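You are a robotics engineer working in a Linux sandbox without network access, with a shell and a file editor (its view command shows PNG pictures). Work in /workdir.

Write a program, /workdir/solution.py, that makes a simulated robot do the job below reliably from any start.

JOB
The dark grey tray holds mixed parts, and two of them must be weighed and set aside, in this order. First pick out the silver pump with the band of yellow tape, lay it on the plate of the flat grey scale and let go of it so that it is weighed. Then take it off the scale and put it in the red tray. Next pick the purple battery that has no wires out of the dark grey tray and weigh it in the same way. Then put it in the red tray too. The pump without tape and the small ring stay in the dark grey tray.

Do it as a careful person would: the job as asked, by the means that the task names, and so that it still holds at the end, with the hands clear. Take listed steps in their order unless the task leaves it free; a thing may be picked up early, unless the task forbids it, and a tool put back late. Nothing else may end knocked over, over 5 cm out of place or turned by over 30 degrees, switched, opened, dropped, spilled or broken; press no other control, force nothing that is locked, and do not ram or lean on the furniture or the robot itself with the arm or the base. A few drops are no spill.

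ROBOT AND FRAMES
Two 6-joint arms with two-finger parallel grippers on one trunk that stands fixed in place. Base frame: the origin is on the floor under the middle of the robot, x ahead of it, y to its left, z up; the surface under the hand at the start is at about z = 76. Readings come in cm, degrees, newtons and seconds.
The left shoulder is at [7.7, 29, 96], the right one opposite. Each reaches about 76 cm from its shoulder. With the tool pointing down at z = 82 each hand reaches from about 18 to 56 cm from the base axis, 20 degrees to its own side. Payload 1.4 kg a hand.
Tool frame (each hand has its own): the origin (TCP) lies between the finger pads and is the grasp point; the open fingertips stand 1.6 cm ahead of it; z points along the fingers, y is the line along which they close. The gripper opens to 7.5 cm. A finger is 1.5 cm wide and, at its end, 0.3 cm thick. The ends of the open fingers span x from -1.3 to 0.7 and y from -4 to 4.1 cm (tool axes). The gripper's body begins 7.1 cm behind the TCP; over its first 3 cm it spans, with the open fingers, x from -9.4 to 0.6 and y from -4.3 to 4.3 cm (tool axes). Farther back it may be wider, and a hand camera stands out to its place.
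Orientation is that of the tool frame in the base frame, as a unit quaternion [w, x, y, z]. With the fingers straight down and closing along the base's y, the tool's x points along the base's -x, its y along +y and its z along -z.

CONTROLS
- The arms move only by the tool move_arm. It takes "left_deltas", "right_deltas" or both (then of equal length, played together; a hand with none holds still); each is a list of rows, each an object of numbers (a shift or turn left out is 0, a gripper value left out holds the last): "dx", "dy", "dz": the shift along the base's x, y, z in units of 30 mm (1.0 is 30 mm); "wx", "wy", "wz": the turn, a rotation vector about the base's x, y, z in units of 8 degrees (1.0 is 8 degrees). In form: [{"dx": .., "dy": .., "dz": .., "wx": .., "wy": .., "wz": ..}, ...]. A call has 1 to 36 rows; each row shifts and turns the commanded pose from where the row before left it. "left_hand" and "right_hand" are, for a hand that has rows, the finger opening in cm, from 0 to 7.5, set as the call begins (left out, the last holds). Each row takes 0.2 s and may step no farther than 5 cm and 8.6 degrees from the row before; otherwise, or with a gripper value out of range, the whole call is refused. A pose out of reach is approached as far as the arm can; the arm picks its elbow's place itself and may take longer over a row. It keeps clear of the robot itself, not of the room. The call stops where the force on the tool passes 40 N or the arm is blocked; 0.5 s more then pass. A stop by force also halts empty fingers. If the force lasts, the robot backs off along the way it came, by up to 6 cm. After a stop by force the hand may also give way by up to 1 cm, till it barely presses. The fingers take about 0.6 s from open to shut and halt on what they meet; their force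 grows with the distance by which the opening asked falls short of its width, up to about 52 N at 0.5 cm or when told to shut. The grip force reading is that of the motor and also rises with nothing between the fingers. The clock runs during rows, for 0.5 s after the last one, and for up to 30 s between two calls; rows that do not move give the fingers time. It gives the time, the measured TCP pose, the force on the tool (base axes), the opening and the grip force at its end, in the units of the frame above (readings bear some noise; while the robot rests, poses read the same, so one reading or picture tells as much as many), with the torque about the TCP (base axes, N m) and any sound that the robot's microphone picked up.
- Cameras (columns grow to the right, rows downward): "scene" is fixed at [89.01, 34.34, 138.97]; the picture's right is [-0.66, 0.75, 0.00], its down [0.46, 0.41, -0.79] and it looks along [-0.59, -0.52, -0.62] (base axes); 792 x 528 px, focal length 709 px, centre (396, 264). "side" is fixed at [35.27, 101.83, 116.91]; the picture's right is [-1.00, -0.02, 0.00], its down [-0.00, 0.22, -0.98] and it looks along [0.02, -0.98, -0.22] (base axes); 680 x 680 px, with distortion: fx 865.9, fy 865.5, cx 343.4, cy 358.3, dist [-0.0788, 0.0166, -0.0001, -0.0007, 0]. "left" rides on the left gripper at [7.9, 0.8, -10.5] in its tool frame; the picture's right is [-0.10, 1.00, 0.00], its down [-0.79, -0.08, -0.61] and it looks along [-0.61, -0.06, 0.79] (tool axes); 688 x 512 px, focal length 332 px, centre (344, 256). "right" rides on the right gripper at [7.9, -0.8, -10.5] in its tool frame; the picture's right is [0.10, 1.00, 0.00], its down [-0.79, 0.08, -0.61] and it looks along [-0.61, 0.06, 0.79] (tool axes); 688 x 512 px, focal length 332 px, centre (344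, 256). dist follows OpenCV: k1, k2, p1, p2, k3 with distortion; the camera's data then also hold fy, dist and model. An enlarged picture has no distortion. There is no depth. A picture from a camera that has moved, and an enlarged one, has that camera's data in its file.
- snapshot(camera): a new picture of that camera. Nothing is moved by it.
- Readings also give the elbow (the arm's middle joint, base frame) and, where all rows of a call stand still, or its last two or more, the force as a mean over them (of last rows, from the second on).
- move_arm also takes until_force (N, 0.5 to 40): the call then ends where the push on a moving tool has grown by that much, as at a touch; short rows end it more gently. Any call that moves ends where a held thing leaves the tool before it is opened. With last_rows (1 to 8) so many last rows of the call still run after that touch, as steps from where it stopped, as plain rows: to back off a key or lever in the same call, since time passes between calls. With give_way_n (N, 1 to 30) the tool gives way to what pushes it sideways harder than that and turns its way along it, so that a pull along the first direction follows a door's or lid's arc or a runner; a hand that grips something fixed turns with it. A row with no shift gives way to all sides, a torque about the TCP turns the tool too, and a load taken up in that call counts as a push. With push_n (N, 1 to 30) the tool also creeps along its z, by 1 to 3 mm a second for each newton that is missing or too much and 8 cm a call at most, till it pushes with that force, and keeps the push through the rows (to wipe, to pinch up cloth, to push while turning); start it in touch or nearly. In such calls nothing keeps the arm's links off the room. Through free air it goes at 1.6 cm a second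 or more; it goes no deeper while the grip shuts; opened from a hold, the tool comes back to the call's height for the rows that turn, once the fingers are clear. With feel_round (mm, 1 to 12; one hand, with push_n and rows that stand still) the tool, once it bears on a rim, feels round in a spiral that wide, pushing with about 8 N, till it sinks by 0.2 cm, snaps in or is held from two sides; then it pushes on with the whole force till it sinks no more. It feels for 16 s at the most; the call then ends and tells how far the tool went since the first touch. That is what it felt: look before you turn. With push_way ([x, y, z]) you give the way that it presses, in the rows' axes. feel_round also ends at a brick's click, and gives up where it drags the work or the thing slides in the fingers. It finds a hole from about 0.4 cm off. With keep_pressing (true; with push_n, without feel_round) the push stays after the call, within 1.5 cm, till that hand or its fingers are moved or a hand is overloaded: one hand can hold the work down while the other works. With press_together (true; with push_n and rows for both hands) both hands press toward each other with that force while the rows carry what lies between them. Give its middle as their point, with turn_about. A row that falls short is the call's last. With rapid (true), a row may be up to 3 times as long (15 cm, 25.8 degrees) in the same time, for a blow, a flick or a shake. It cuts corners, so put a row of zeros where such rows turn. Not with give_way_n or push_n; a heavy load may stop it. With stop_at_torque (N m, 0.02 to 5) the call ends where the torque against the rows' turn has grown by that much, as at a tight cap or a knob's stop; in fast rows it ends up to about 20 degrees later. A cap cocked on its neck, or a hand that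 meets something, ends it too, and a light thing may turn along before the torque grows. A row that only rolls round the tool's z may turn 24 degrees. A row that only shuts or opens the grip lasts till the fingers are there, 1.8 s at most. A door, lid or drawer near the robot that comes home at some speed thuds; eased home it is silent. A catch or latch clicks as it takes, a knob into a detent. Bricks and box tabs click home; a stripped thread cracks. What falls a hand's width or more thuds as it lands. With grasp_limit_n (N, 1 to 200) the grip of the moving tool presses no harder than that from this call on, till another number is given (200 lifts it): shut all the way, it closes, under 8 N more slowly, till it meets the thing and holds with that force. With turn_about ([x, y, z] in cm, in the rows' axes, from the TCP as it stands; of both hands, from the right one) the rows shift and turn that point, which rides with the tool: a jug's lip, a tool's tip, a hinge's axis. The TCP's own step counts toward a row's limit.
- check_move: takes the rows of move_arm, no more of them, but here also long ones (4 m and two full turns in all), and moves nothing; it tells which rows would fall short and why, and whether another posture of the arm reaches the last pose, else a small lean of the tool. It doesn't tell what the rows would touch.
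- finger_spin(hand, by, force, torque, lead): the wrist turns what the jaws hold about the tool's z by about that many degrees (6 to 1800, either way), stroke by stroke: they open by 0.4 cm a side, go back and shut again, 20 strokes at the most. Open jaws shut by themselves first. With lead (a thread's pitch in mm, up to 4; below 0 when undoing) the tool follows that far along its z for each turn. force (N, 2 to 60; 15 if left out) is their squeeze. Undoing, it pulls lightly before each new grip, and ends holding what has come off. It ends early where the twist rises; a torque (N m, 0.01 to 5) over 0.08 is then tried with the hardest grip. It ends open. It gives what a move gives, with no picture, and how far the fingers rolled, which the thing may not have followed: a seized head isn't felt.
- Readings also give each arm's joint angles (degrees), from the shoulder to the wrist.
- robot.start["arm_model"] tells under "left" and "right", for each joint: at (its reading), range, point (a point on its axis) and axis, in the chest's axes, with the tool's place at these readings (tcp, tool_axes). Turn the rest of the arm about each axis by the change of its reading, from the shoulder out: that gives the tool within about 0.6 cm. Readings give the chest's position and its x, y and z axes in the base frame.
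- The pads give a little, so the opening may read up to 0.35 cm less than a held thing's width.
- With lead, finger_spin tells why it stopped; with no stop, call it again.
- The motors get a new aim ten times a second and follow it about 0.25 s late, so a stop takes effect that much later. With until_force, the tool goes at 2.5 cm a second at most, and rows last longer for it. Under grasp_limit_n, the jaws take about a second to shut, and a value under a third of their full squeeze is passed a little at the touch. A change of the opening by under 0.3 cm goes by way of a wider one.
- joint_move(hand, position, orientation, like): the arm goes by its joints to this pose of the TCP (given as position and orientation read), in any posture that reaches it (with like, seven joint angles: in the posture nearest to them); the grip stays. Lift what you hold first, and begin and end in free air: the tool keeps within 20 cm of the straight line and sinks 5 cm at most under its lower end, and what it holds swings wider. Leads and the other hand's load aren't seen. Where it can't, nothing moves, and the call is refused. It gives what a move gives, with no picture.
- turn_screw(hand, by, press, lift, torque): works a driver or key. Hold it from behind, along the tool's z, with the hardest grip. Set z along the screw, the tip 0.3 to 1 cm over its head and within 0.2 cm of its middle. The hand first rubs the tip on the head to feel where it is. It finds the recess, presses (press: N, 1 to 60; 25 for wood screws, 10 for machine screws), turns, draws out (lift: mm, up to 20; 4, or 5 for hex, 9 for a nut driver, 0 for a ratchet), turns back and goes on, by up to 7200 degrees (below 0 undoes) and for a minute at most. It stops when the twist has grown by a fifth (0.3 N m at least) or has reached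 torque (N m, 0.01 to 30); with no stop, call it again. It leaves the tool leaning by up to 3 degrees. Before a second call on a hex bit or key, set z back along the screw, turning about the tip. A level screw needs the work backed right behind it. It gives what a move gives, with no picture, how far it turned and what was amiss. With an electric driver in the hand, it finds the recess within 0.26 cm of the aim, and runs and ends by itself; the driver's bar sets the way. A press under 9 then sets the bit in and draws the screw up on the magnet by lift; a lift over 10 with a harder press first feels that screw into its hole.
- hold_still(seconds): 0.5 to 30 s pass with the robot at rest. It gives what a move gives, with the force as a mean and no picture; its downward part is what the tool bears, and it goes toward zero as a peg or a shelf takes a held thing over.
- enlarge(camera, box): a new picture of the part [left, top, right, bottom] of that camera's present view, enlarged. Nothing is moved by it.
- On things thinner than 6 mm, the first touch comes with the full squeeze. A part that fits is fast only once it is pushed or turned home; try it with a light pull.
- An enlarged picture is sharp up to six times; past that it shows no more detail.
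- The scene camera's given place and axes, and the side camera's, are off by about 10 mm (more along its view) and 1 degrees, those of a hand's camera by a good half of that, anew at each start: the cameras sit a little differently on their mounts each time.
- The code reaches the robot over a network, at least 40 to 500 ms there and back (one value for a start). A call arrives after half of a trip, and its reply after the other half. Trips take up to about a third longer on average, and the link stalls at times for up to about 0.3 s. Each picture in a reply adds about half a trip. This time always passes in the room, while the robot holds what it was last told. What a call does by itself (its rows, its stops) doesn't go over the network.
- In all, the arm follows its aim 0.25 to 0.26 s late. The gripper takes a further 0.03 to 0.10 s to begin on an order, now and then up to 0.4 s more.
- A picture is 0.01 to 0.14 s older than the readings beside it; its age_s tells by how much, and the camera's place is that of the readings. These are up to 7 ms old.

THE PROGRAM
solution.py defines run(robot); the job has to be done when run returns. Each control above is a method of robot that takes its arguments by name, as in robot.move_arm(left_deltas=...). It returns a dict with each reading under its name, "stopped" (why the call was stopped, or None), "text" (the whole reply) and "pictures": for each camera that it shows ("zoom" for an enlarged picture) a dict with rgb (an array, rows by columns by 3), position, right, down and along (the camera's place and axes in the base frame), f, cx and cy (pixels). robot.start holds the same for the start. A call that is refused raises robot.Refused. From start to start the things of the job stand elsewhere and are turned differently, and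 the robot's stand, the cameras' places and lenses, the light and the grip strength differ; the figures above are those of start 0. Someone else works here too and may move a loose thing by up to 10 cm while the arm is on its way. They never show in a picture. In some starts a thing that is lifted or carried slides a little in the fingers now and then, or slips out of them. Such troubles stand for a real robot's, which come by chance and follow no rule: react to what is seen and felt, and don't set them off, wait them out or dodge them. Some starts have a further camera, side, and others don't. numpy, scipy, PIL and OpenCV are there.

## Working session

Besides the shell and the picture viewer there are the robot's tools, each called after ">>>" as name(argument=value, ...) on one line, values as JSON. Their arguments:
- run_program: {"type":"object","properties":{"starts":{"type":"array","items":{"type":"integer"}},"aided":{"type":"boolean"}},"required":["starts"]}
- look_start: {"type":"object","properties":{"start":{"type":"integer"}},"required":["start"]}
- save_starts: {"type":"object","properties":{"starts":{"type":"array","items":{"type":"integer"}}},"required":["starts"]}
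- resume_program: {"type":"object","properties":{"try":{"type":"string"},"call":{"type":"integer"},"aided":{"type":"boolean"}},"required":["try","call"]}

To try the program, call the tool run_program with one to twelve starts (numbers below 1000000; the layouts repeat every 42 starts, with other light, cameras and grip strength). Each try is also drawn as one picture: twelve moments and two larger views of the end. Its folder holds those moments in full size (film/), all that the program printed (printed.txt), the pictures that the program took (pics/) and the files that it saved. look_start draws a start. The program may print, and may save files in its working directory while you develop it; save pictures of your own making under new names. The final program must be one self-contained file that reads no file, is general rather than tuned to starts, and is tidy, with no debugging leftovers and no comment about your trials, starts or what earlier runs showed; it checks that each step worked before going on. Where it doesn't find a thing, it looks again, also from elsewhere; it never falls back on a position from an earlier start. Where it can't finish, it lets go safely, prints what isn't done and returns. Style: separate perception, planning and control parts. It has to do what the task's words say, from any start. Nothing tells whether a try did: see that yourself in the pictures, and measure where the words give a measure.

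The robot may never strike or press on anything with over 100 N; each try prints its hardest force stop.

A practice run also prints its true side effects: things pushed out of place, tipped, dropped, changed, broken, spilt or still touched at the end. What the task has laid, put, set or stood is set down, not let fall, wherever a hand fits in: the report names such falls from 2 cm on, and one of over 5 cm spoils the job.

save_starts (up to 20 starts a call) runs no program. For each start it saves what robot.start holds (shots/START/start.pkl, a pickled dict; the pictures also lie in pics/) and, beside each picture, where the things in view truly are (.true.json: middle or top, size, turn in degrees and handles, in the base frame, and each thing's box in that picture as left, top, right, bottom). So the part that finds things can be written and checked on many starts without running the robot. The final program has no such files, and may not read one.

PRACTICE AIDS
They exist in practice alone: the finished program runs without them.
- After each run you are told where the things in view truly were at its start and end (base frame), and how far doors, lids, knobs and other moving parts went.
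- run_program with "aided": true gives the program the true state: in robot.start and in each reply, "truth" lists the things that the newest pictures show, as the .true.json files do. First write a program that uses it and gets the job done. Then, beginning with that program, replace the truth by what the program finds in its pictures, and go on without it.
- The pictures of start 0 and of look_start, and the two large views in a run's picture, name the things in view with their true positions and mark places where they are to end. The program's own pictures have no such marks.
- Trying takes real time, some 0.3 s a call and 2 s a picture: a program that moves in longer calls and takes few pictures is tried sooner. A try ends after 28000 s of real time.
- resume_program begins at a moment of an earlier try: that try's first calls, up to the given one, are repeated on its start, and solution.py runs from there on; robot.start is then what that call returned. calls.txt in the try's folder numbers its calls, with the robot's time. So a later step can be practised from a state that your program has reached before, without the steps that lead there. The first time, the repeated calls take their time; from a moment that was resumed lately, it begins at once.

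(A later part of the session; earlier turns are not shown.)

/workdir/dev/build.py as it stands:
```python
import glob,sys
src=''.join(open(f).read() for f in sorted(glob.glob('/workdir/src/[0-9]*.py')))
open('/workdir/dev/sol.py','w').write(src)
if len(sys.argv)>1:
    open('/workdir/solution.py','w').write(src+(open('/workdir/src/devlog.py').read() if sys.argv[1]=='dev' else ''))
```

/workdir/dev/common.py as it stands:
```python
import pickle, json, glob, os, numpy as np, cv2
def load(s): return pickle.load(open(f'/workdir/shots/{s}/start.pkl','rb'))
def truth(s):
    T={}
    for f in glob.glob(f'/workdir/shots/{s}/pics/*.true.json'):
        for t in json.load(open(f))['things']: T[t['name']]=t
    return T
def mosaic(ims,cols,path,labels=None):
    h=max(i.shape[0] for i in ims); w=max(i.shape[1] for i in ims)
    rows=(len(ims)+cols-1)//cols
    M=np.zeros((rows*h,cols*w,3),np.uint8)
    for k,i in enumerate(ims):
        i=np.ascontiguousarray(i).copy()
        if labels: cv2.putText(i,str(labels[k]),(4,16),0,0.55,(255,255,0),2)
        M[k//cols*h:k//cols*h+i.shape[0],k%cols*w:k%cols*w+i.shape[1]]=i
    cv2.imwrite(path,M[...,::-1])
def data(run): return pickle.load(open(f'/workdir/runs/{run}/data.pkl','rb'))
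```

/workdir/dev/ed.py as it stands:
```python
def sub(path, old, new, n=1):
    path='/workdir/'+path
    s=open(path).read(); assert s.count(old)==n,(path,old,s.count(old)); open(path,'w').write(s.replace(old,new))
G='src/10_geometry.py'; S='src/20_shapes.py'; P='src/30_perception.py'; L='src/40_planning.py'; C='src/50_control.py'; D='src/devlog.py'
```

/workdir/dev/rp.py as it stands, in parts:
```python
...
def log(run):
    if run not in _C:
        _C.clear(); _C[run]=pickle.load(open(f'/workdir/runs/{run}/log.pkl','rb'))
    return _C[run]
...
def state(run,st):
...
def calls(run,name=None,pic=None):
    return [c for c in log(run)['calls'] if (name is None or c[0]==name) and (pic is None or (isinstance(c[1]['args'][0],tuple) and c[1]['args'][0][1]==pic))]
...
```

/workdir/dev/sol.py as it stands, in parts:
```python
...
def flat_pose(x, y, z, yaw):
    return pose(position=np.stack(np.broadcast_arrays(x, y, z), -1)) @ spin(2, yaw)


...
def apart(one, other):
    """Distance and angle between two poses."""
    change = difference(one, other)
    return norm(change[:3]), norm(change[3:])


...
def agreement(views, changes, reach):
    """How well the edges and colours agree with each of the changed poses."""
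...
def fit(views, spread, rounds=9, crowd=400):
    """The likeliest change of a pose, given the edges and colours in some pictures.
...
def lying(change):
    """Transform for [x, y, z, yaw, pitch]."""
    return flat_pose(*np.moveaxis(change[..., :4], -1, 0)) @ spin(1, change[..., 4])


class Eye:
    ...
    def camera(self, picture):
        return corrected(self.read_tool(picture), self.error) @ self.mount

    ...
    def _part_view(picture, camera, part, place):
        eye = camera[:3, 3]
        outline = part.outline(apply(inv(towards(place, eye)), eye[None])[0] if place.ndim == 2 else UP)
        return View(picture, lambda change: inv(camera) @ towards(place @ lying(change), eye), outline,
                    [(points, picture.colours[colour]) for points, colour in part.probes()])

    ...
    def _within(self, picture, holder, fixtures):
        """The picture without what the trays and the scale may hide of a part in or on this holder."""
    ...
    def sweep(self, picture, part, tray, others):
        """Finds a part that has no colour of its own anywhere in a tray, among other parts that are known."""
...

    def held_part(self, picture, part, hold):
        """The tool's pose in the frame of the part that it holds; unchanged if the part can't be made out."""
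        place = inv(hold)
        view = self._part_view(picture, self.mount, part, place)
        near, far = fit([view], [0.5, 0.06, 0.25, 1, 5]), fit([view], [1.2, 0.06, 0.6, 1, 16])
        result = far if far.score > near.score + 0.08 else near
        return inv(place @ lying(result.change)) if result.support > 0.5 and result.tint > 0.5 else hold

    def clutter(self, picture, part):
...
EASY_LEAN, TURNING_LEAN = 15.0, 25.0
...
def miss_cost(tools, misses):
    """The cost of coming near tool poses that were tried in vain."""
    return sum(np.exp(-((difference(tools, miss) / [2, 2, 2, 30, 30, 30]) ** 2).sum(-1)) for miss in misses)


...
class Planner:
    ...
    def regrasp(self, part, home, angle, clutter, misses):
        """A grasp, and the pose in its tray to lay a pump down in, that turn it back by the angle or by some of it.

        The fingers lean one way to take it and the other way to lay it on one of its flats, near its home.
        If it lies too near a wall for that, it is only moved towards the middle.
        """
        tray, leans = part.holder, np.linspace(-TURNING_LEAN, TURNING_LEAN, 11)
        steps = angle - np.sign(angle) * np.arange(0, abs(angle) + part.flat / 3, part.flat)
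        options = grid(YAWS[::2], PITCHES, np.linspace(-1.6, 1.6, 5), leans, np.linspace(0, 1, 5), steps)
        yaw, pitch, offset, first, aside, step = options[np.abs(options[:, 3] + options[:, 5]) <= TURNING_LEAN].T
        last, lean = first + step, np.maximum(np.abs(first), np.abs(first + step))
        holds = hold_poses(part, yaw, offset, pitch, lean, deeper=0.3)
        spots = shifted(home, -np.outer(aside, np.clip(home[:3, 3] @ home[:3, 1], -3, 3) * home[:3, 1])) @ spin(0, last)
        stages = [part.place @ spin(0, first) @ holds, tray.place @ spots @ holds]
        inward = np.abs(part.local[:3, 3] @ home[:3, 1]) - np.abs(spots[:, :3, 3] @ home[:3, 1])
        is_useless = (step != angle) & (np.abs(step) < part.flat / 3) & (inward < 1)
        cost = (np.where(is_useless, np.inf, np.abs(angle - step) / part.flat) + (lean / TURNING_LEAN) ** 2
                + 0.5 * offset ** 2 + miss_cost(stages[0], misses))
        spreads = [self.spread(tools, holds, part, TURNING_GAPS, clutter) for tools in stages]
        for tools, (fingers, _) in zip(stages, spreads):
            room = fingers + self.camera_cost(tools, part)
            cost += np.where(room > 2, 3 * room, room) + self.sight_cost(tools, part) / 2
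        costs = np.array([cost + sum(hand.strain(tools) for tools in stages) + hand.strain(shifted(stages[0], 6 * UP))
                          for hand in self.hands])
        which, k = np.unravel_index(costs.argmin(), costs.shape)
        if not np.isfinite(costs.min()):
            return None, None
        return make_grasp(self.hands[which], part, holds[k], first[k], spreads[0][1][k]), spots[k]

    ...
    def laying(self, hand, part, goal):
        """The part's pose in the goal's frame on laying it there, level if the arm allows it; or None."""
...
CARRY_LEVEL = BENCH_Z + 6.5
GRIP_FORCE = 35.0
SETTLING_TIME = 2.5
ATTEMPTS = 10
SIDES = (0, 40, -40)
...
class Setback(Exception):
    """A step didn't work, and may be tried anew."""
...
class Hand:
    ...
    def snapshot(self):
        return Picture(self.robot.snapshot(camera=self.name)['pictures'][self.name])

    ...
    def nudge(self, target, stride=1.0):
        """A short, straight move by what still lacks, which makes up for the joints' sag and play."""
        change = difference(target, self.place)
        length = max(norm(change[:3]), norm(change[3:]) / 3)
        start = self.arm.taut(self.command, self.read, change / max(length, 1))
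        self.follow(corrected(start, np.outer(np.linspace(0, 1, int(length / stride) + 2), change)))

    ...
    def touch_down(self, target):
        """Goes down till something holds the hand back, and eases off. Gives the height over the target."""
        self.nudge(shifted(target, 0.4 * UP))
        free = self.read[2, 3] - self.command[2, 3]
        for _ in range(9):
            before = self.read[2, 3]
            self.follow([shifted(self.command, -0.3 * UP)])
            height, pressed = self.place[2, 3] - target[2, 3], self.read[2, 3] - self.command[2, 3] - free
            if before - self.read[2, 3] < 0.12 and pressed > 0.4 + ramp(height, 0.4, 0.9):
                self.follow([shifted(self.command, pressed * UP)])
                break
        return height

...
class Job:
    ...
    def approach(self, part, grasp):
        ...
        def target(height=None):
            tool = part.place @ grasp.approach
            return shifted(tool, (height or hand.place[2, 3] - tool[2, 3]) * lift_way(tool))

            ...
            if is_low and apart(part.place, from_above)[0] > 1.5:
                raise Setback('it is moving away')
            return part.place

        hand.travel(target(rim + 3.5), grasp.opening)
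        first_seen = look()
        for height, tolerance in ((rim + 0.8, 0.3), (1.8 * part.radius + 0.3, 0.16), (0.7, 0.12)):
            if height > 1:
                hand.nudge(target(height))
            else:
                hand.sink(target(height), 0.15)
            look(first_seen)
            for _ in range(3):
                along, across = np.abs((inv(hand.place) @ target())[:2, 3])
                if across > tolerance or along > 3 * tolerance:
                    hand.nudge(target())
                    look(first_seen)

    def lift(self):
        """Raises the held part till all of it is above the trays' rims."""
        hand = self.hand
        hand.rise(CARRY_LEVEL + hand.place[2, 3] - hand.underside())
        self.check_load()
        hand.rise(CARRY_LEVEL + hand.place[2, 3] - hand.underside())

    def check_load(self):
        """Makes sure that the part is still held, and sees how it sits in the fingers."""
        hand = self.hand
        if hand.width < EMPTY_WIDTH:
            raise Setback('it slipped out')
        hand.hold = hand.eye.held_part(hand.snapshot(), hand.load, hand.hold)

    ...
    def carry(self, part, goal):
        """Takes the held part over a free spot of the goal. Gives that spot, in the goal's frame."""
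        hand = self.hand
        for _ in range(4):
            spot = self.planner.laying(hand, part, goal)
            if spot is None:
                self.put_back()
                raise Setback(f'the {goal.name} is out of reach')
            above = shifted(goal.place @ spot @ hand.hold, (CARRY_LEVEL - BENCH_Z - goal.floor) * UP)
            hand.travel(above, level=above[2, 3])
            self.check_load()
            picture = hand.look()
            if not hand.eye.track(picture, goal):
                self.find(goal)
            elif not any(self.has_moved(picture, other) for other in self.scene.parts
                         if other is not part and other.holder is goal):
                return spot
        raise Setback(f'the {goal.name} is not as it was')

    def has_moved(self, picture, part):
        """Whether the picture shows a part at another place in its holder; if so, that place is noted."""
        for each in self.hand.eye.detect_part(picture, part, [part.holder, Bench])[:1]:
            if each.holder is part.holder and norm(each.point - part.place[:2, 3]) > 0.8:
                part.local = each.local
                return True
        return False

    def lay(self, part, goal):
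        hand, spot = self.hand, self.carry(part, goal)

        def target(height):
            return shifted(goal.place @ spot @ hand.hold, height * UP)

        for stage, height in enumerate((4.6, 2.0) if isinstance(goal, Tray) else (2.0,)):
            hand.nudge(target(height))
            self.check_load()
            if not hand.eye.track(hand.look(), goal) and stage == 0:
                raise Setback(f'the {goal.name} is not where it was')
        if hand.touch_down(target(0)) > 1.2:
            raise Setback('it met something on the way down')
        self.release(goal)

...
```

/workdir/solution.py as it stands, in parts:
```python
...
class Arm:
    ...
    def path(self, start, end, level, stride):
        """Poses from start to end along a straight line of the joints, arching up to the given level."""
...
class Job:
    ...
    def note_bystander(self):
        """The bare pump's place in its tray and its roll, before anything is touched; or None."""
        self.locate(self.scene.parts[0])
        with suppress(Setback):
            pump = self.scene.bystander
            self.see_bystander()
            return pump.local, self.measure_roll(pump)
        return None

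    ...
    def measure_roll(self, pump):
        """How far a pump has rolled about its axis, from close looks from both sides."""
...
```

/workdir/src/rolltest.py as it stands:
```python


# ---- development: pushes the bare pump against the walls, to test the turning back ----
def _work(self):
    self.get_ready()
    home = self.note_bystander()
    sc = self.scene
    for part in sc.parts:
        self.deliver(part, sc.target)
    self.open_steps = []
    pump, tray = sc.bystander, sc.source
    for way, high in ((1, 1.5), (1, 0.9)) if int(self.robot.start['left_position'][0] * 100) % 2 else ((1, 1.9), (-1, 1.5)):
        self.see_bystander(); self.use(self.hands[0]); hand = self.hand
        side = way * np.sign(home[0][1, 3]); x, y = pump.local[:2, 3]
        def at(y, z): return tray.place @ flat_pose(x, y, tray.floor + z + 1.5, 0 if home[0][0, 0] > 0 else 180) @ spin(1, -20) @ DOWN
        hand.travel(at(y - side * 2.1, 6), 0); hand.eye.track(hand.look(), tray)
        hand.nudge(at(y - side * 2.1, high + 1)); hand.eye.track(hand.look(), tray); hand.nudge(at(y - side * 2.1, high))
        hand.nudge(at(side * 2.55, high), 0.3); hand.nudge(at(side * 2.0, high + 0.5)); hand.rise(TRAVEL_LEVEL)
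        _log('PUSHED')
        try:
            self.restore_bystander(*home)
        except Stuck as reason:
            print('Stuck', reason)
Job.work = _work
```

View /tmp/a.png

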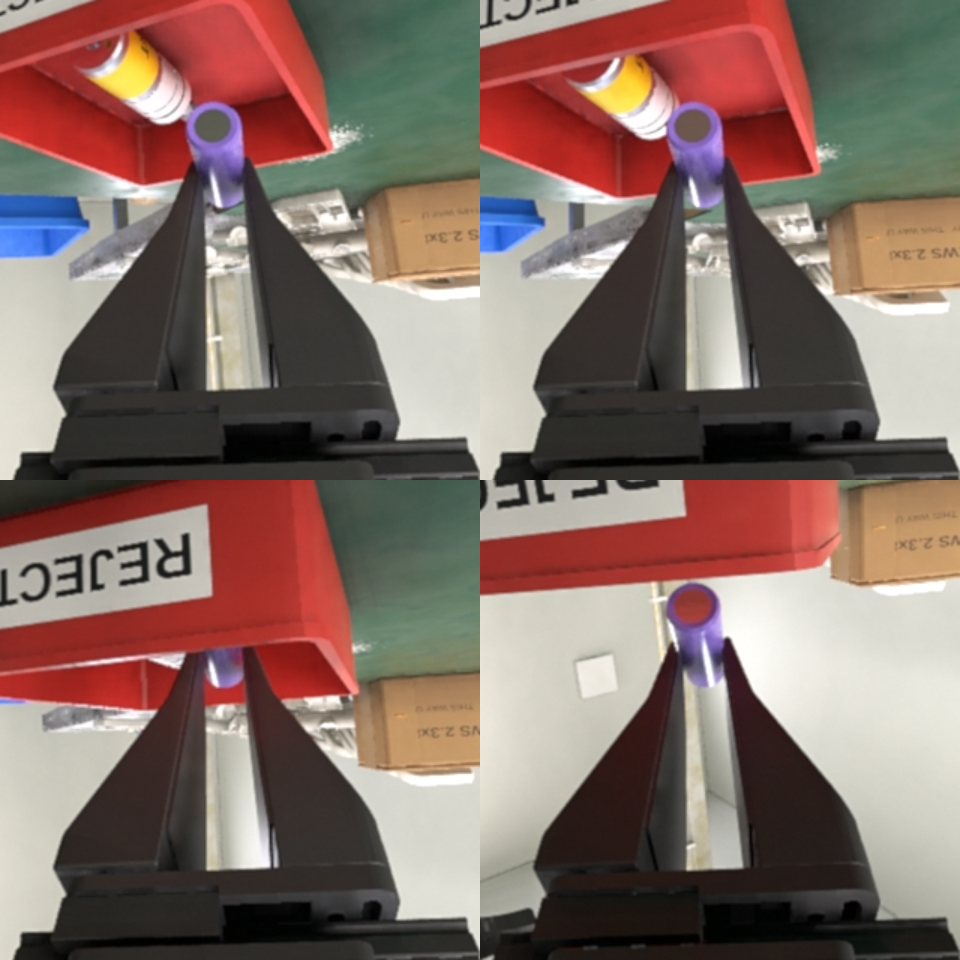

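```bash
cd /workdir/dev; cat > /tmp/e.py <<'E'
from ed import *
sub(P,'''    def held_part(self, picture, part, hold):
        """The tool's pose in the frame of the part that it holds; unchanged if the part can't be made out."""
        place = inv(hold)
        view = self._part_view(picture, self.mount, part, place)
        near, far = fit([view], [0.5, 0.06, 0.25, 1, 5]), fit([view], [1.2, 0.06, 0.6, 1, 16])
        result = far if far.score > near.score + 0.08 else near
        return inv(place @ lying(result.change)) if result.support > 0.5 and result.tint > 0.5 else hold
''','''    def held_part(self, picture, part, hold, holder):
        """The tool's pose in the frame of the part that it holds; unchanged if the part can't be made out."""
        place = inv(hold)
        view = self._part_view(self._within(picture, holder, [holder]), self.mount, part, place)
        near, far = fit([view], [0.5, 0.06, 0.25, 1, 5]), fit([view], [1.2, 0.06, 0.6, 1, 16])
        result = far if far.score > near.score + 0.08 else near
        is_made_out = min(near.shown, result.shown) > 0.8 and result.support > 0.5 and result.tint > 0.5
        return inv(place @ lying(result.change)) if is_made_out else hold
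''')
sub(C,'''    def check_load(self):
        """Makes sure that the part is still held, and sees how it sits in the fingers."""
''','''    def check_load(self, holder=Bench):
        """Makes sure that the part is still held, and sees how it sits in the fingers. It may be down in a holder."""
''')
sub(C,"hand.eye.held_part(hand.snapshot(), hand.load, hand.hold)","hand.eye.held_part(hand.snapshot(), hand.load, hand.hold, holder)")
sub(C,"            spot = self.planner.laying(hand, part, goal)\n","            spot, planned = self.planner.laying(hand, part, goal), hand.hold\n")
sub(C,'''            elif not any(self.has_moved(picture, other) for other in self.scene.parts
                         if other is not part and other.holder is goal):
''','''            elif apart(hand.hold, planned)[1] < MOST_SLIDE and not any(
                    self.has_moved(picture, other) for other in self.scene.parts
                    if other is not part and other.holder is goal):
''')
sub(C,'''        hand, spot = self.hand, self.carry(part, goal)

''','''        hand, spot = self.hand, self.carry(part, goal)
        planned = hand.hold

''')
sub(C,'''            hand.nudge(target(height))
            self.check_load()
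''','''            hand.nudge(target(height))
            self.check_load(goal if stage else Bench)
            if apart(hand.hold, planned)[1] > MOST_SLIDE:
                raise Setback('it has slid in the fingers')
''')
sub(C,'''        self.check_load()
        hand.touch_down(tray.place''','''        self.check_load(tray)
        hand.touch_down(tray.place''')
sub(C,"GRIP_FORCE = 35.0\n","GRIP_FORCE = 35.0\nMOST_SLIDE = 12.0\n")
sub(C,"        free = self.read[2, 3] - self.command[2, 3]\n","        free = min(self.read[2, 3] - self.command[2, 3], 1.1)\n")
sub(L,'''        cost = (np.where(is_useless, np.inf, np.abs(angle - step) / part.flat) + (lean / TURNING_LEAN) ** 2
                + 0.5 * offset ** 2 + miss_cost(stages[0], misses))
''','''        cost = (np.where(is_useless, np.inf, np.abs(angle - step) / part.flat) + 0.5 * offset ** 2
                + (first ** 2 + 2 * last ** 2) / TURNING_LEAN ** 2 + miss_cost(stages[0], misses))
''')
E
PYTHONPATH=.:$PYTHONPATH python3 /tmp/e.py
cat > /tmp/hs.py <<'E'
import glob,re,numpy as np
fr=[]
for f in sorted(glob.glob('/workdir/runs/0[23]*/log.txt')):
    L=open(f).read().split('\n'); inlay=False;k=0
    for i,l in enumerate(L):
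        if '> lay' in l: inlay=True;k=0
        if '> touch_down' in l or 'SETBACK' in l: inlay=False
        if inlay and 'held_part' in l:
            g=re.search(r' p(-?[\d.]+)\)',l)
            if g: fr.append((abs(float(g.group(1))),k,f.split('/')[3],l[:90]))
            k+=1
print(len(fr))
for x in sorted(fr)[-22:]: print(x)
E
python3 /tmp/hs.py; grep -h "^.\{6\} ROLL" ../runs/03*/log.txt | awk '{print $3}' | sort -n | uniq -c | tr '\n' ' '
```

```text
580
(3.2, 0, '022_start0', ' 259.2   held_part pic40 84/91/100 83/90/100 (-0.16 0.05 -0.21 y-0.6 p-3.2)')
(3.2, 1, '022_start8', ' 179.9   held_part pic30 73/97/100 77/97/100 (-0.21 0.01 -0.06 y0.5 p-3.2)')
(3.2, 1, '022_start8', ' 282.5   held_part pic48 71/66/100 81/64/100 (0.41 -0.02 -0.26 y-0.6 p-3.2)')
(3.2, 1, '035_start32', ' 198.0   held_part pic38 70/82/100 70/82/100 (-0.05 0.04 0.03 y0.2 p-3.2)')
(3.4, 0, '035_start32', ' 286.0   held_part pic50 85/79/100 85/82/100 (-0.04 -0.02 -0.73 y0.7 p3.4)')
(3.5, 0, '022_start8', ' 279.3   held_part pic46 63/63/100 69/82/100 (-0.43 -0.04 0.01 y0.2 p-3.5)')
(3.6, 0, '035_start116', ' 472.6   held_part pic79 61/75/100 79/64/100 (0.25 -0.01 0.17 y-0.6 p-3.6)')
(3.7, 0, '029_start88', ' 451.8   held_part pic73 80/90/100 83/89/100 (0.04 0.04 -0.10 y-0.2 p-3.7)')
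(3.8, 2, '035_start116', ' 205.7   held_part pic43 66/83/100 69/86/100 (0.30 0.02 -0.28 y-0.3 p-3.8)')
(4.2, 0, '031_start224', ' 287.8   held_part pic49 80/90/100 81/89/100 (0.05 0.01 -0.07 y0.0 p-4.2)')
(4.3, 2, '035_start158', ' 199.7   held_part pic37 78/83/100 77/82/100 (0.03 0.05 0.13 y-0.4 p4.3)')
(4.4, 0, '031_start222', ' 252.8   held_part pic48 72/87/100 73/86/100 (0.05 0.03 -0.11 y0.1 p-4.4)')
(4.4, 0, '031_start229', ' 294.6   held_part pic47 77/90/100 80/89/100 (0.06 0.05 -0.08 y-0.7 p-4.4)')
(4.4, 1, '039_start1413', ' 376.1   held_part pic62 69/79/100 71/79/100 (0.34 -0.01 0.04 y-0.3 p4.4)')
(4.6, 0, '022_start25', ' 280.9   held_part pic46 73/73/100 75/70/100 (0.10 0.01 -0.07 y-0.5 p4.6)')
(4.6, 0, '033_start255', ' 323.6   held_part pic61 71/79/100 71/80/100 (-0.38 -0.01 0.13 y0.0 p-4.6)')
(4.7, 0, '035_start116', ' 198.8   held_part pic39 70/86/100 64/94/100 (-0.09 0.04 0.15 y1.0 p4.7)')
(6.2, 1, '028_start51', ' 237.7   held_part pic41 55/74/100 57/74/100 (-0.00 0.09 0.19 y0.7 p6.2)')
(7.6, 0, '039_start1413', ' 543.4   held_part pic84 83/90/100 72/84/100 (-0.19 0.07 0.34 y1.6 p7.6)')
(7.8, 0, '021_start24', ' 346.2   held_part pic53 77/58/100 68/78/100 (-0.33 0.01 0.06 y0.3 p-7.8)')
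(23.0, 0, '028_start51', ' 232.5   held_part pic39 56/72/100 76/60/100 (-0.02 0.01 -0.99 y0.3 p-23.0)')
(28.1, 2, '039_start1413', ' 379.2   held_part pic64 37/63/100 75/68/100 (-0.07 0.03 1.35 y-0.5 p28.1)')
      1 -33.0       1 -30.0       1 -6.0       8 -3.0      20 0.0      14 3.0       4 30.0       2 33.0       7 60.0       1 81.0       3 84.0      11 90.0       1 102.0       1 105.0       2 108.0       1 117.0       4 120.0       1 123.0       1 138.0 
```

```bash
cd /workdir/dev; cat > /tmp/e.py <<'E'
from ed import *
sub(C,"            return pump.local, self.measure_roll(pump)\n","            return pump.local, pump.flat * round(self.measure_roll(pump) / pump.flat)\n")
E
PYTHONPATH=.:$PYTHONPATH python3 /tmp/e.py; python3 build.py dev; cat ../src/rolltest.py >> ../solution.py; awk 'length>120 {print FILENAME": "FNR}' ../src/[0-9]*.py; cd /tmp && python3 -c "
import sys; sys.path.insert(0,'/workdir/dev'); import sol; print('ok')"
```

```text
ok
```

>>> run_program(starts=[1413,2011], aided=true)

```text
start 1413: the program ran to its end; ended at 306 s after 207 calls; force stops 0; side effects: none; picture: runs/040_start1413/film.png
truly, at the start (base frame, cm): yellow-taped pump middle [50.0, 9.5, 77.5], turned -4.0 degrees; bench scale pan top [59.8, -5.0, 77.8], turned -90.0 degrees; reject tray middle [41.0, -30.3, 78.0], turned -131.0 degrees; bare battery cell middle [55.4, 11.9, 77.0], turned -89.0 degrees; bench scale tare button middle [49.4, -10.5, 77.9], slid to -0.0 (shut 0.0, open 0.2); bench scale middle [58.0, -5.0, 76.9], turned -90.0 degrees; tester vent valve middle [62.6, 46.3, 80.9], turned to 0.0 degrees (shut 0.0, open 90.0); tester run button middle [62.6, 51.7, 80.2], slid to -0.0 (shut 0.0, open 0.3); pump tray middle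 [50.0, 12.0, 78.0], turned -90.0 degrees; bare pump middle [49.4, 14.6, 77.5], turned 0.0 degrees; charger power switch middle [62.6, 25.0, 80.5], turned to 0.0 degrees (shut 0.0, open 90.0)
truly, at the end (base frame, cm): yellow-taped pump middle [38.6, -33.7, 77.5], turned -42.0 degrees; bench scale pan top [59.8, -5.0, 77.8], turned -90.0 degrees; reject tray middle [41.0, -30.3, 78.0], turned -132.0 degrees; bare battery cell middle [40.7, -26.9, 77.0], turned -28.0 degrees; bare pump middle [49.5, 15.7, 77.5], turned -3.0 degrees; tester vent valve middle [62.6, 46.3, 80.9], turned to 0.0 degrees (shut 0.0, open 90.0); tester run button middle [62.6, 51.7, 80.2], slid to -0.0 (shut 0.0, open 0.3); pump tray middle [50.0, 12.0, 78.0], turned -90.0 degrees; charger power switch middle [62.6, 25.0, 80.5], turned to 0.0 degrees (shut 0.0, open 90.0); bench scale tare button middle [49.4, -10.5, 77.9], slid to -0.0 (shut 0.0, open 0.2); spare bottle collar middle [55.6, 16.1, 77.1], turned -90.0 degrees
truly, parts that move: bench scale tare button slides from 0 (shut) to 2 (open) mm: -0 at the start, -0 to -0 on the way, -0 at the end; tester vent valve turns from 0 (shut) to 90 (open) degrees: 0 at the start, 0 to 0 on the way, 0 at the end; tester run button slides from 0 (shut) to 3 (open) mm: -0 at the start, -0 to -0 on the way, -0 at the end; charger power switch turns from 0 (shut) to 90 (open) degrees: 0 at the start, 0 to 0 on the way, 0 at the end; charger contact slide slides from 0 (shut) to 16 (open) mm: 16 at the start, 16 to 16 on the way, 16 at the end

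start 2011: the program ran to its end; ended at 330 s after 203 calls; force stops 0; side effects: none; picture: runs/040_start2011/film.png
truly, at the start (base frame, cm): yellow-taped pump middle [45.0, 9.5, 77.5], turned -4.0 degrees; bench scale pan top [54.8, -5.0, 77.8], turned -90.0 degrees; reject tray middle [44.2, -36.7, 78.0], turned -93.0 degrees; bare battery cell middle [50.4, 11.9, 77.0], turned -89.0 degrees; bench scale tare button middle [44.4, -10.5, 77.9], slid to -0.0 (shut 0.0, open 0.2); bench scale middle [53.0, -5.0, 76.9], turned -90.0 degrees; tester vent valve middle [57.6, 46.3, 80.9], turned to 0.0 degrees (shut 0.0, open 90.0); tester run button middle [57.6, 51.7, 80.2], slid to -0.0 (shut 0.0, open 0.3); pump tray middle [45.0, 12.0, 78.0], turned -90.0 degrees; bare pump middle [44.4, 14.6, 77.5], turned 0.0 degrees; charger power switch middle [57.6, 25.0, 80.5], turned to 0.0 degrees (shut 0.0, open 90.0); charger contact slide middle [64.0, 33.6, 81.4], slid to 1.6 (shut 0.0, open 1.6); spare bottle collar middle [50.6, 16.1, 77.1], turned -90.0 degrees; tester clamp slide middle [65.2, 61.4, 81.9], slid to 2.0 (shut 0.0, open 2.0)
truly, at the end (base frame, cm): yellow-taped pump middle [44.5, -38.2, 77.5], turned -4.0 degrees; bench scale pan top [54.8, -5.0, 77.8], turned -90.0 degrees; reject tray middle [44.2, -36.7, 78.0], turned -93.0 degrees; bare battery cell middle [46.8, -34.4, 77.0], turned 177.0 degrees; tester vent valve middle [57.6, 46.3, 80.9], turned to 0.0 degrees (shut 0.0, open 90.0); bare pump middle [44.5, 15.8, 77.5], turned -3.0 degrees; charger power switch middle [57.6, 25.0, 80.5], turned to 0.0 degrees (shut 0.0, open 90.0); pump tray middle [45.0, 12.0, 78.0], turned -90.0 degrees; spare bottle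 collar middle [50.6, 16.1, 77.1], turned -90.0 degrees; charger contact slide middle [64.0, 33.6, 81.4], slid to 1.6 (shut 0.0, open 1.6); bench scale tare button middle [44.4, -10.5, 77.9], slid to -0.0 (shut 0.0, open 0.2)
truly, parts that move: bench scale tare button slides from 0 (shut) to 2 (open) mm: -0 at the start, -0 to -0 on the way, -0 at the end; tester vent valve turns from 0 (shut) to 90 (open) degrees: 0 at the start, 0 to 0 on the way, 0 at the end; tester run button slides from 0 (shut) to 3 (open) mm: -0 at the start, -0 to -0 on the way, -0 at the end; charger power switch turns from 0 (shut) to 90 (open) degrees: 0 at the start, 0 to 0 on the way, 0 at the end; charger contact slide slides from 0 (shut) to 16 (open) mm: 16 at the start, 16 to 16 on the way, 16 at the end; tester clamp slide slides from 0 (shut) to 20 (open) mm: 20 at the start, 20 to 20 on the way, 20 at the end
Stuck the bare pump has rolled, and no hand can turn it back
```

```bash
cd /workdir; for s in 1413 2011; do echo == $s; cat runs/040_start$s/printed.txt; grep -E "PUSHED|ROLL|PLAN regrasp|SETBACK|held_part|END|Traceback" runs/040_start$s/log.txt | cut -c1-220; done
```

```text
== 1413
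  43.0 ROLL 0.0 TRUE 0
  96.2   held_part pic19 90/97/100 92/98/100 (-0.25 -0.01 0.05 y-0.1 p-1.7)
 102.4   held_part pic20 95/97/100 94/97/100 (-0.03 -0.00 -0.02 y0.1 p-0.8)
 105.5   held_part pic22 91/97/100 89/99/100 (-0.03 0.00 0.00 y0.0 p-0.2)
 108.9   held_part pic24 92/86/100 94/87/100 (0.00 0.00 0.04 y0.2 p0.8)
 186.0   held_part pic37 73/82/100 75/82/100 (0.14 0.01 -0.02 y-0.2 p-0.7)
 191.7   held_part pic38 77/79/100 77/79/100 (0.46 -0.02 0.23 y0.1 p0.6)
 195.6   held_part pic40 77/86/100 77/86/100 (0.46 -0.01 0.08 y-0.1 p2.6)
 198.9   held_part pic42 81/86/85 84/84/83 (0.08 -0.00 0.02 y0.1 p0.1)
 248.8 PUSHED
 264.9 ROLL 0.0 TRUE 0
 286.1 PUSHED
 301.8 ROLL -6.0 TRUE 0
 306.4 END
== 2011
Stuck the bare pump has rolled, and no hand can turn it back
  47.9 ROLL 0.0 TRUE 0
  98.9   held_part pic18 86/96/100 87/95/100 (-0.18 0.01 0.32 y1.0 p-0.6)
 106.0   held_part pic19 84/95/100 84/95/100 (-0.03 -0.00 0.02 y0.1 p-0.1)
 109.8   held_part pic21 77/93/100 83/93/100 (-0.00 -0.00 0.01 y-0.1 p0.2)
 113.6   held_part pic23 88/90/100 87/90/100 (-0.04 -0.01 0.03 y-0.1 p0.1)
 188.7   held_part pic32 63/85/100 65/85/100 (0.23 -0.00 -0.15 y-0.6 p-0.3)
 196.7   held_part pic33 69/93/100 71/93/100 (-0.05 -0.01 0.06 y-0.0 p0.7)
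 200.4   held_part pic35 68/97/100 68/95/100 (-0.00 0.00 -0.00 y0.1 p0.0)
 203.7   held_part pic37 65/93/100 65/93/100 (-0.01 0.01 0.01 y0.1 p-0.0)
 208.0   held_part pic39 71/94/100 69/94/100 (0.05 0.00 -0.03 y0.1 p0.1)
 211.6   held_part pic41 75/94/100 76/94/100 (0.11 0.01 -0.06 y0.1 p0.5)
 261.9 PUSHED
 278.1 ROLL -3.0 TRUE 0
 299.4 PUSHED
 321.2 ROLL -72.0 TRUE 0
 321.2 PLAN regrasp 72.0 None 1.4s
 329.7 END
```

```bash
cd /workdir; awk '$1>255' runs/040_start2011/log.txt | grep -vE "^ *[0-9.]+ #" | cut -c1-230 | tail -60; cat dev/rl6.py | head -60
```

```text
 256.4 > nudge [43.25 14.49 79.80 yaw-3.2 roll0.0 pitch20.0]
 257.7 > nudge [43.19 14.62 81.80 yaw-3.4 roll-0.0 pitch20.2] 0.5
 259.8 > nudge [42.97 14.73 86.50 yaw-3.4 roll-0.0 pitch20.0]
 261.9    WATCH None ('yellow', [44.5, -38.2, 77.5], -4.0, 0) ('bare b', [46.8, -34.4, 77.0], 177.0, 0) ('bare p', [44.5, 15.6, 77.5], 0.0, 0)
 261.9 PUSHED
 261.9 > find dark grey tray 0
 261.9 > look_at [45.16 12.38 76.  ] 24.0 0
 263.8   detect pic48 dark grey tray True 95/97/94 48/82/79 66/49/66 (45.20 12.33 76.00 y-3.4 p0.0) TRUE (45.00 12.00 76.00 y0.0 p0.0) err [ 0.    0.    0.09 -1.5  -3.51  0.  ] 1.5s
 263.8   sweep pic48 True 66/89/100 59/85/100 72/82/100 ('(-1.96 3.69 1.50 y-3.6 p-0.0)', 'TRUE (-1.79 3.60 1.50 y0.0 p0.0)')
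 263.8    WATCH None ('yellow', [44.5, -38.2, 77.5], -4.0, 0) ('bare b', [46.8, -34.4, 77.0], 177.0, 0) ('bare p', [44.5, 15.6, 77.5], 0.0, 0)
 263.8 > find dark grey tray 0
 263.8 > look_at [45.2  12.33 76.  ] 24.0 0
 268.2   detect pic49 dark grey tray True 95/98/94 45/81/80 63/50/68 (45.25 12.40 76.00 y-3.3 p0.0) TRUE (45.00 12.00 76.00 y0.0 p0.0) err [ 0.    0.    0.07 -1.44 -3.52  0.  ] 1.7s
 268.2   sweep pic49 True 72/94/100 61/87/100 75/94/100 ('(-1.95 3.70 1.50 y-3.8 p-0.0)', 'TRUE (-1.79 3.60 1.50 y0.0 p0.0)')
 268.2   clutter 290
 268.2 > look_at [43.52 16.21 77.5 ] 24.0 30 [ 0.46  0.24 -0.85]
 273.7   track pic50 dark grey tray True 95/92/94 (44.88 12.41 76.00 y-3.0 p0.0) TRUE (45.00 12.00 76.00 y0.0 p0.0) err [ 0.    0.    0.11 -1.47 -3.97  0.  ] 0.5s
 273.7   roll_scores pic51 66/84/100 -3.0 1.31 TRUE 0
 273.7 > look_at [43.13 16.21 77.5 ] 24.0 -30 [ 0.39 -0.35 -0.85]
 278.1   track pic52 dark grey tray True 93/84/89 (45.03 12.25 76.00 y-3.1 p0.0) TRUE (45.00 12.00 76.00 y0.0 p0.0) err [ 0.    0.    0.15 -0.9  -3.33  0.  ] 0.6s
 278.1   roll_scores pic53 51/62/100 -177.0 1.00 TRUE 0
 278.1 ROLL -3.0 TRUE 0
 278.1 > find dark grey tray 0
 278.1 > look_at [45.03 12.25 76.  ] 24.0 0
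 281.4   detect pic54 dark grey tray True 95/98/94 45/83/82 59/48/72 (45.22 12.36 76.00 y-3.4 p0.0) TRUE (45.00 12.00 76.00 y0.0 p0.0) err [ 0.    0.    0.13 -1.3  -3.31  0.  ] 1.9s
 281.4   sweep pic54 True 66/94/100 56/73/100 64/94/100 ('(-1.95 3.70 1.50 y-3.3 p-0.0)', 'TRUE (-1.79 3.60 1.50 y0.0 p0.0)')
 286.5   track pic55 dark grey tray True 94/95/89 (45.11 12.37 76.00 y-3.2 p0.0) TRUE (45.00 12.00 76.00 y0.0 p0.0) err [ 0.    0.    0.38 -2.04 -3.49  0.  ] 0.6s
 286.5 > nudge [43.25 14.08 79.70 yaw-3.2 roll0.0 pitch20.0]
 289.4   track pic56 dark grey tray True 92/77/79 (45.09 12.37 76.00 y-3.1 p0.0) TRUE (45.00 12.00 76.00 y0.0 p0.0) err [ 0.    0.    0.4  -2.29 -3.54  0.  ] 0.7s
 289.4 > nudge [43.23 14.08 78.70 yaw-3.1 roll0.0 pitch20.0]
 291.9 > nudge [43.28 15.02 78.70 yaw-3.1 roll0.0 pitch20.0] 0.3
 293.7 > nudge [43.25 14.47 79.20 yaw-3.1 roll0.0 pitch20.0]
 295.0 > nudge [42.88 14.65 80.92 yaw-3.5 roll0.4 pitch19.6] 0.5
 297.1 > nudge [43.07 14.51 86.50 yaw-3.6 roll0.3 pitch19.7]
 299.4    WATCH None ('yellow', [44.5, -38.2, 77.5], -4.0, 0) ('bare b', [46.8, -34.4, 77.0], 177.0, 0) ('bare p', [44.5, 15.8, 77.5], -3.0, 0)
 299.4 PUSHED
 299.4 > find dark grey tray 0
 299.4 > look_at [45.09 12.37 76.  ] 24.0 0
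 301.3   detect pic57 dark grey tray True 92/97/94 49/84/79 96/90/96 (45.20 12.31 76.00 y-3.4 p0.0) TRUE (45.00 12.00 76.00 y0.0 p0.0) err [ 0.    0.    0.08 -1.51 -3.52  0.  ] 2.1s
 301.3   sweep pic57 True 66/84/100 63/85/100 59/84/100 ('(3.21 3.97 1.50 y-176.7 p-0.0)', 'TRUE (-1.79 3.87 1.50 y-3.0 p0.0)')
 301.3    WATCH None ('yellow', [44.5, -38.2, 77.5], -4.0, 0) ('bare b', [46.8, -34.4, 77.0], 177.0, 0) ('bare p', [44.5, 15.8, 77.5], -3.0, 0)
 301.3 > find dark grey tray 0
 301.3 > look_at [45.2  12.31 76.  ] 24.0 0
 306.3   detect pic58 dark grey tray True 91/98/94 51/82/81 59/50/62 (45.26 12.41 76.00 y-3.3 p0.0) TRUE (45.00 12.00 76.00 y0.0 p0.0) err [ 0.    0.    0.07 -1.45 -3.54  0.  ] 1.3s
 306.3   sweep pic58 True 70/87/100 63/84/100 72/81/100 ('(3.22 4.07 1.50 y179.9 p-0.0)', 'TRUE (-1.79 3.87 1.50 y-3.0 p0.0)')
 306.3   clutter 877
 306.3 > look_at [48.72 16.3  77.5 ] 24.0 30 [-0.44 -0.27 -0.85]
 311.2   track pic59 dark grey tray True 86/84/94 (45.08 12.33 76.00 y-3.1 p0.0) TRUE (45.00 12.00 76.00 y0.0 p0.0) err [ 0.    0.    0.21 -0.42 -3.08  0.  ] 0.7s
 311.2   roll_scores pic60 33/65/100 -36.0 0.33 TRUE 0
 311.2 > look_at [48.51 16.23 77.5 ] 24.0 -30 [-0.41  0.32 -0.85]
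 311.2 > park
 321.2   track pic61 dark grey tray True 95/80/93 (44.69 11.98 76.00 y-0.8 p0.0) TRUE (45.00 12.00 76.00 y0.0 p0.0) err [ 0.    0.   -0.48 -3.25 -2.72  0.  ] 0.7s
 321.2   roll_scores pic62 38/77/100 -87.0 0.21 TRUE 0
 321.2 ROLL -72.0 TRUE 0
 321.2 PLAN regrasp 72.0 None 1.4s
 321.2    WATCH None ('yellow', [44.5, -38.2, 77.5], -4.0, 0) ('bare b', [46.8, -34.4, 77.0], 177.0, 0) ('bare p', [44.5, 15.8, 77.5], -3.0, 0)
 321.2 > park
 329.7 END
from rl5 import *
SP=mk([-0.355,0.03,0.53,0.28,0.445,0.35,0.245]); RO=np.arange(-180,180,3.)
def terms(i,rolls,y=.82):
    pl=D[i][3]; P=PS[i][0]; T=towards(pl,np.zeros(3)); g=grid(np.linspace(-.2,.2,9),np.linspace(-.2,.2,9),[0])
    R=shifted(pl@spin(0,rolls)[:,None],g)
    m=cv2.GaussianBlur(P.colours['faintly yellow'].astype(np.float32),(0,0),1.0)
    del P.__dict__['colours']
    return (P.tint(R,[(grid([-3.32,-3.2,-3.08],[-y,y],[-.06,.06]),m)])-1.0*(g**2).sum(1)).max(1)
w=lambda a:(a+180)%360-180
S=[(spouts(i,RO,SP),terms(i,RO)) for i in range(len(D))]
pickle.dump(S,open('/tmp/S.pkl','wb'))
i=0
while i<len(D):
    js=[i,i+1] if i+1<len(D) and D[i+1][0]==D[i][0] and D[i+1][1]==D[i][1]+2 else [i]
    t=D[i][2]; tot=sum(S[j][0]+S[j][1] for j in js); e=RO[tot.argmax()]
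    print(D[i][0],D[i][1],t,'sp',[int(w(RO[S[j][0].argmax()]-t)) for j in js],'te',[int((RO[S[j][1].argmax()]-t+90)%180-90) for j in js],np.round([S[j][1].max() for j in js],2),'=>',w(e-t),'margin %.2f'%(tot.max()-tot[abs(w(RO-e))>25].max()))
    i+=len(js)
```

```bash
cd /workdir/dev; cat rp.py; cat > /tmp/v.py <<'E'
import pickle,cv2,numpy as np
d=pickle.load(open('/workdir/runs/040_start2011/log.pkl','rb'))
ims=[]
for k in (54,58,60,62):
    im=cv2.imdecode(d['shots'][k]['rgb'],1)[...,::-1]
    ims.append(cv2.resize(im[40:296,172:516],(688,512),interpolation=cv2.INTER_CUBIC) if k<60 else cv2.resize(im,(688,512)))
cv2.imwrite('/tmp/a.png',np.vstack([np.hstack(ims[:2]),np.hstack(ims[2:])]))
E
python3 /tmp/v.py
```

```text
"""Replay of logged perception calls."""
from common import *; from sol import *; import sol
np.set_printoptions(precision=2,suppress=True,linewidth=220)
_C={}
def log(run):
    if run not in _C:
        _C.clear(); _C[run]=pickle.load(open(f'/workdir/runs/{run}/log.pkl','rb'))
    return _C[run]
def shot(run,k):
    s=dict(log(run)['shots'][k]); s['rgb']=cv2.imdecode(s['rgb'],1); return s
def state(run,st):
    sc=Scene(); named={o.name:o for o in sc.fixtures+sc.parts+[Bench,sc.bystander]}
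    def ob(o):
        if isinstance(o,list): return [ob(x) for x in o]
        if isinstance(o,tuple) and o and isinstance(o[0],str):
            if o[0]=='pic':
                P=Picture(shot(run,o[1])); P.k=o[1]; P.hidden=np.unpackbits(o[2]).reshape(P.hidden.shape)>0; return P
            x=named[o[1]]
            if o[0]=='fix':
                if x is not Bench: x.place=o[2]
            else: x.holder=ob(o[2]); x.local=o[3]
            return x
        return o
    e=object.__new__(Eye); e.__dict__.update({k:ob(v) for k,v in st['eye'].items()})
    return e,[ob(a) for a in st['args']]
def calls(run,name=None,pic=None):
    return [c for c in log(run)['calls'] if (name is None or c[0]==name) and (pic is None or (isinstance(c[1]['args'][0],tuple) and c[1]['args'][0][1]==pic))]
def dots(im,P,placing,pts,col,Z=1):
    for u,v in P.pixels(apply(placing,pts[:,:3])):
        cv2.circle(im,(int(((u+.5)*Z-.5)*8),int(((v+.5)*Z-.5)*8)),6,col,-1,cv2.LINE_AA,3)
def overlay(run,pic,Z=1,crop=None,post=True):
    im=cv2.resize(shot(run,pic)['rgb'],None,fx=Z,fy=Z,interpolation=cv2.INTER_CUBIC); c0=None
    for c in calls(run,pic=pic):
        e,a=state(run,c[2] if post else c[1]); P=a[0]; o=a[1]; cam=e.camera(P)
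        if c[0]=='held_part':
            pl=inv(e.mount)@towards(inv(a[2]),e.mount[:3,3]); dots(im,P,pl,o.outline(inv(pl)[:3,3]),(0,255,0),Z); c0=P.pixels(pl[:3,3])
        elif isinstance(o,Part):
            if o.holder is not None:
                pl=inv(cam)@towards(o.place,cam[:3,3]); dots(im,P,pl,o.outline(inv(pl)[:3,3]),(0,255,0),Z); c0=P.pixels(pl[:3,3])
        elif o.place is not None: dots(im,P,inv(cam)@o.place,o.outline((inv(o.place)@cam)[:3,3]),(0,255,255),Z)
    if crop and c0 is not None:
        x,y=np.clip(c0*Z-crop/2,0,np.array(im.shape[1::-1])-crop).astype(int); im=im[y:y+crop,x:x+crop]
    return im
def show(items,cols=3,Z=1,crop=None,path='/tmp/a.png',scale=1):
    ims=[overlay(r,k,Z,crop) for r,k in items]
    if scale!=1: ims=[cv2.resize(i,None,fx=scale,fy=scale,interpolation=cv2.INTER_AREA) for i in ims]
    mosaic(ims,cols,path,[f'{r} {k}' for r,k in items])
if __name__=='__main__':
    import sys
    items=[];opt=dict()
    for a in sys.argv[1:]:
        if '=' in a: k,v=a.split('='); opt[k]=eval(v)
        elif '_' in a: run=a
        else: items.append((run,int(a)))
    show(items,**opt)
```

View /tmp/a.png

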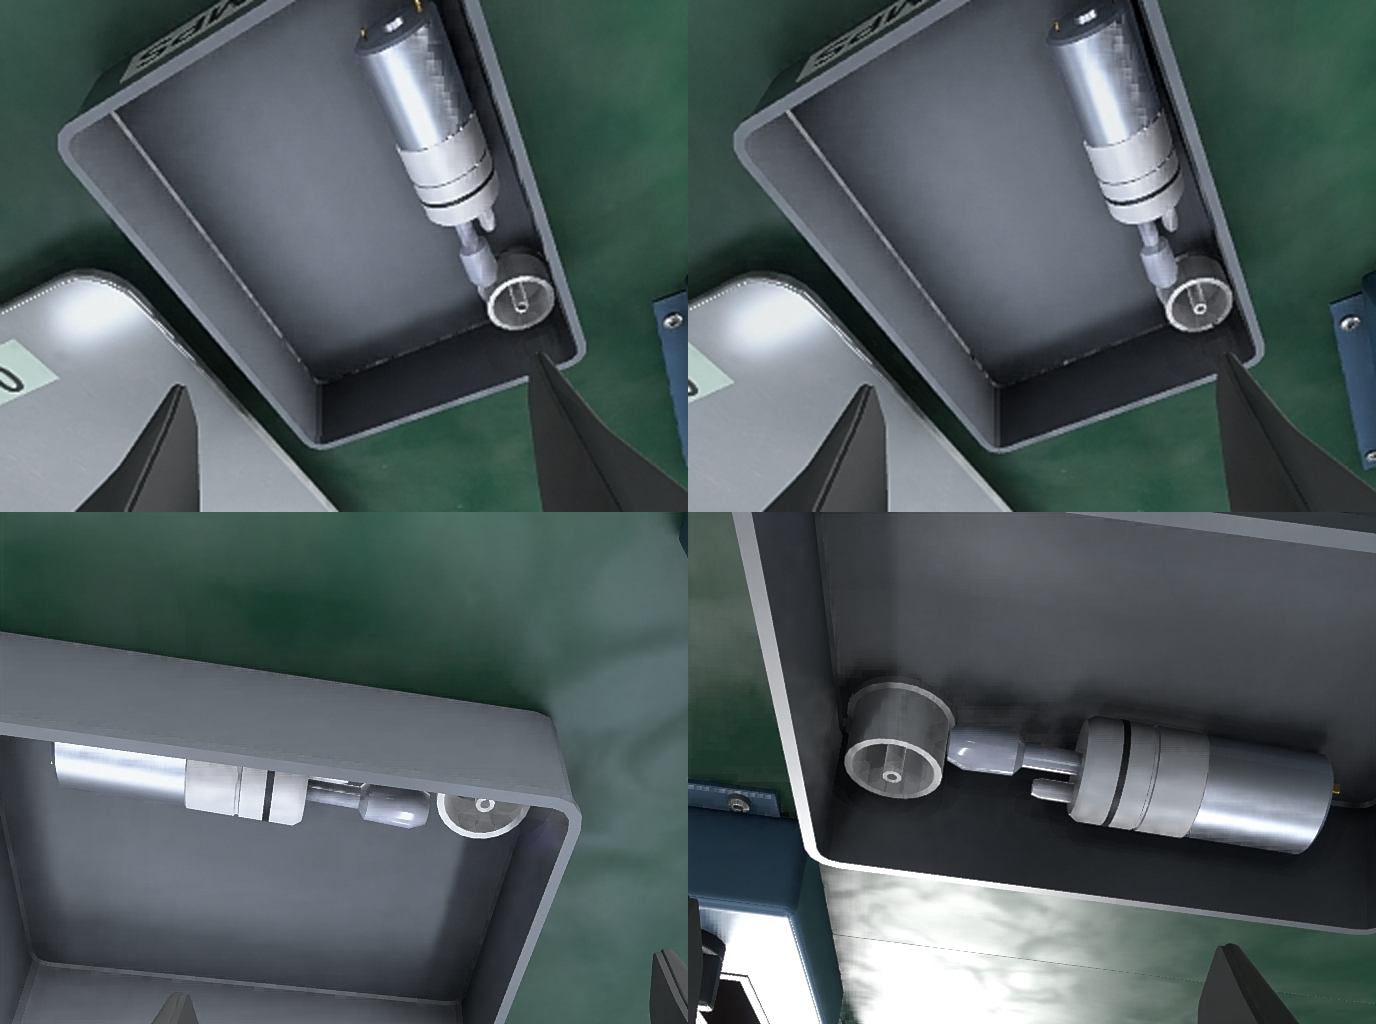

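```bash
cd /workdir/dev; python3 build.py; cat > /tmp/sw.py <<'E'
from rp import *
import glob,sys
F=[]
_f=sol.fit
def f(*a,**k):
    r=_f(*a,**k); F.append(r); return r
sol.fit=f
run='040_start2011'
for pic in (54,57,58):
    c=calls(run,'sweep',pic)[0]; e,a=state(run,c[1]); F.clear()
    ok=e.sweep(*a); print(pic,ok,a[1].local[:3,3],[(round(r.support,2),round(r.tint,2),round(r.score,3)) for r in F])
    P,pump,tray,_=a; cam=e.camera(P); P=e._within(P,tray,[tray])
    for g in (flat_pose(-1.9,3.95,1.5,-3),flat_pose(3.2,4.0,1.5,180)):
        v=e._part_view(P,cam,pump,tray.place@g); r=_f([v],[0.35,0.35,0.03,6,0.3],rounds=6,crowd=200); print('   ',r, agreement([e._part_view(P,cam,pump,(tray.place@g)[None])],np.zeros(5),3))
E
PYTHONPATH=.:$PYTHONPATH python3 /tmp/sw.py
```

```text
54 True [-1.95  3.7   1.5 ] [(np.float64(0.66), np.float64(0.94), np.float64(1.068)), (np.float64(0.56), np.float64(0.73), np.float64(0.907)), (np.float64(0.64), np.float64(0.94), np.float64(1.067))]
    Fit(change=array([-0.02, -0.25, -0.  , -0.48,  0.03]), support=np.float64(0.5934959349593496), tint=np.float64(0.9449343469057759), shown=np.float32(1.0), score=np.float64(1.0361912340969603)) [0.95]
    Fit(change=array([-0.05,  0.06,  0.  ,  4.14,  0.02]), support=np.float64(0.5471698113207547), tint=np.float64(0.8188384165280342), shown=np.float32(1.0), score=np.float64(0.9972868258838253)) [1.13]
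57 True [3.21 3.97 1.5 ] [(np.float64(0.66), np.float64(0.84), np.float64(0.989)), (np.float64(0.63), np.float64(0.85), np.float64(1.017)), (np.float64(0.59), np.float64(0.84), np.float64(1.026))]
    Fit(change=array([-0.04, -0.04,  0.  , -0.52,  0.01]), support=np.float64(0.6509433962264151), tint=np.float64(0.8466247453531427), shown=np.float32(1.0), score=np.float64(0.9968933187364094)) [1.33]
    Fit(change=array([-0.01,  0.03,  0.  ,  3.28,  0.05]), support=np.float64(0.6320754716981132), tint=np.float64(0.8536142249548931), shown=np.float32(1.0), score=np.float64(1.0168218657232735)) [1.23]
58 True [3.22 4.07 1.5 ] [(np.float64(0.7), np.float64(0.87), np.float64(1.023)), (np.float64(0.63), np.float64(0.84), np.float64(1.052)), (np.float64(0.72), np.float64(0.81), np.float64(1.043))]
    Fit(change=array([-0.02, -0.06,  0.  , -0.88,  0.01]), support=np.float64(0.6886792452830188), tint=np.float64(0.9052698413881591), shown=np.float32(1.0), score=np.float64(1.0482854249688411)) [1.31]
    Fit(change=array([-0.02, -0.07,  0.  , -0.09,  0.03]), support=np.float64(0.6320754716981132), tint=np.float64(0.8397515245010808), shown=np.float32(1.0), score=np.float64(1.051537444724261)) [1.24]
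```

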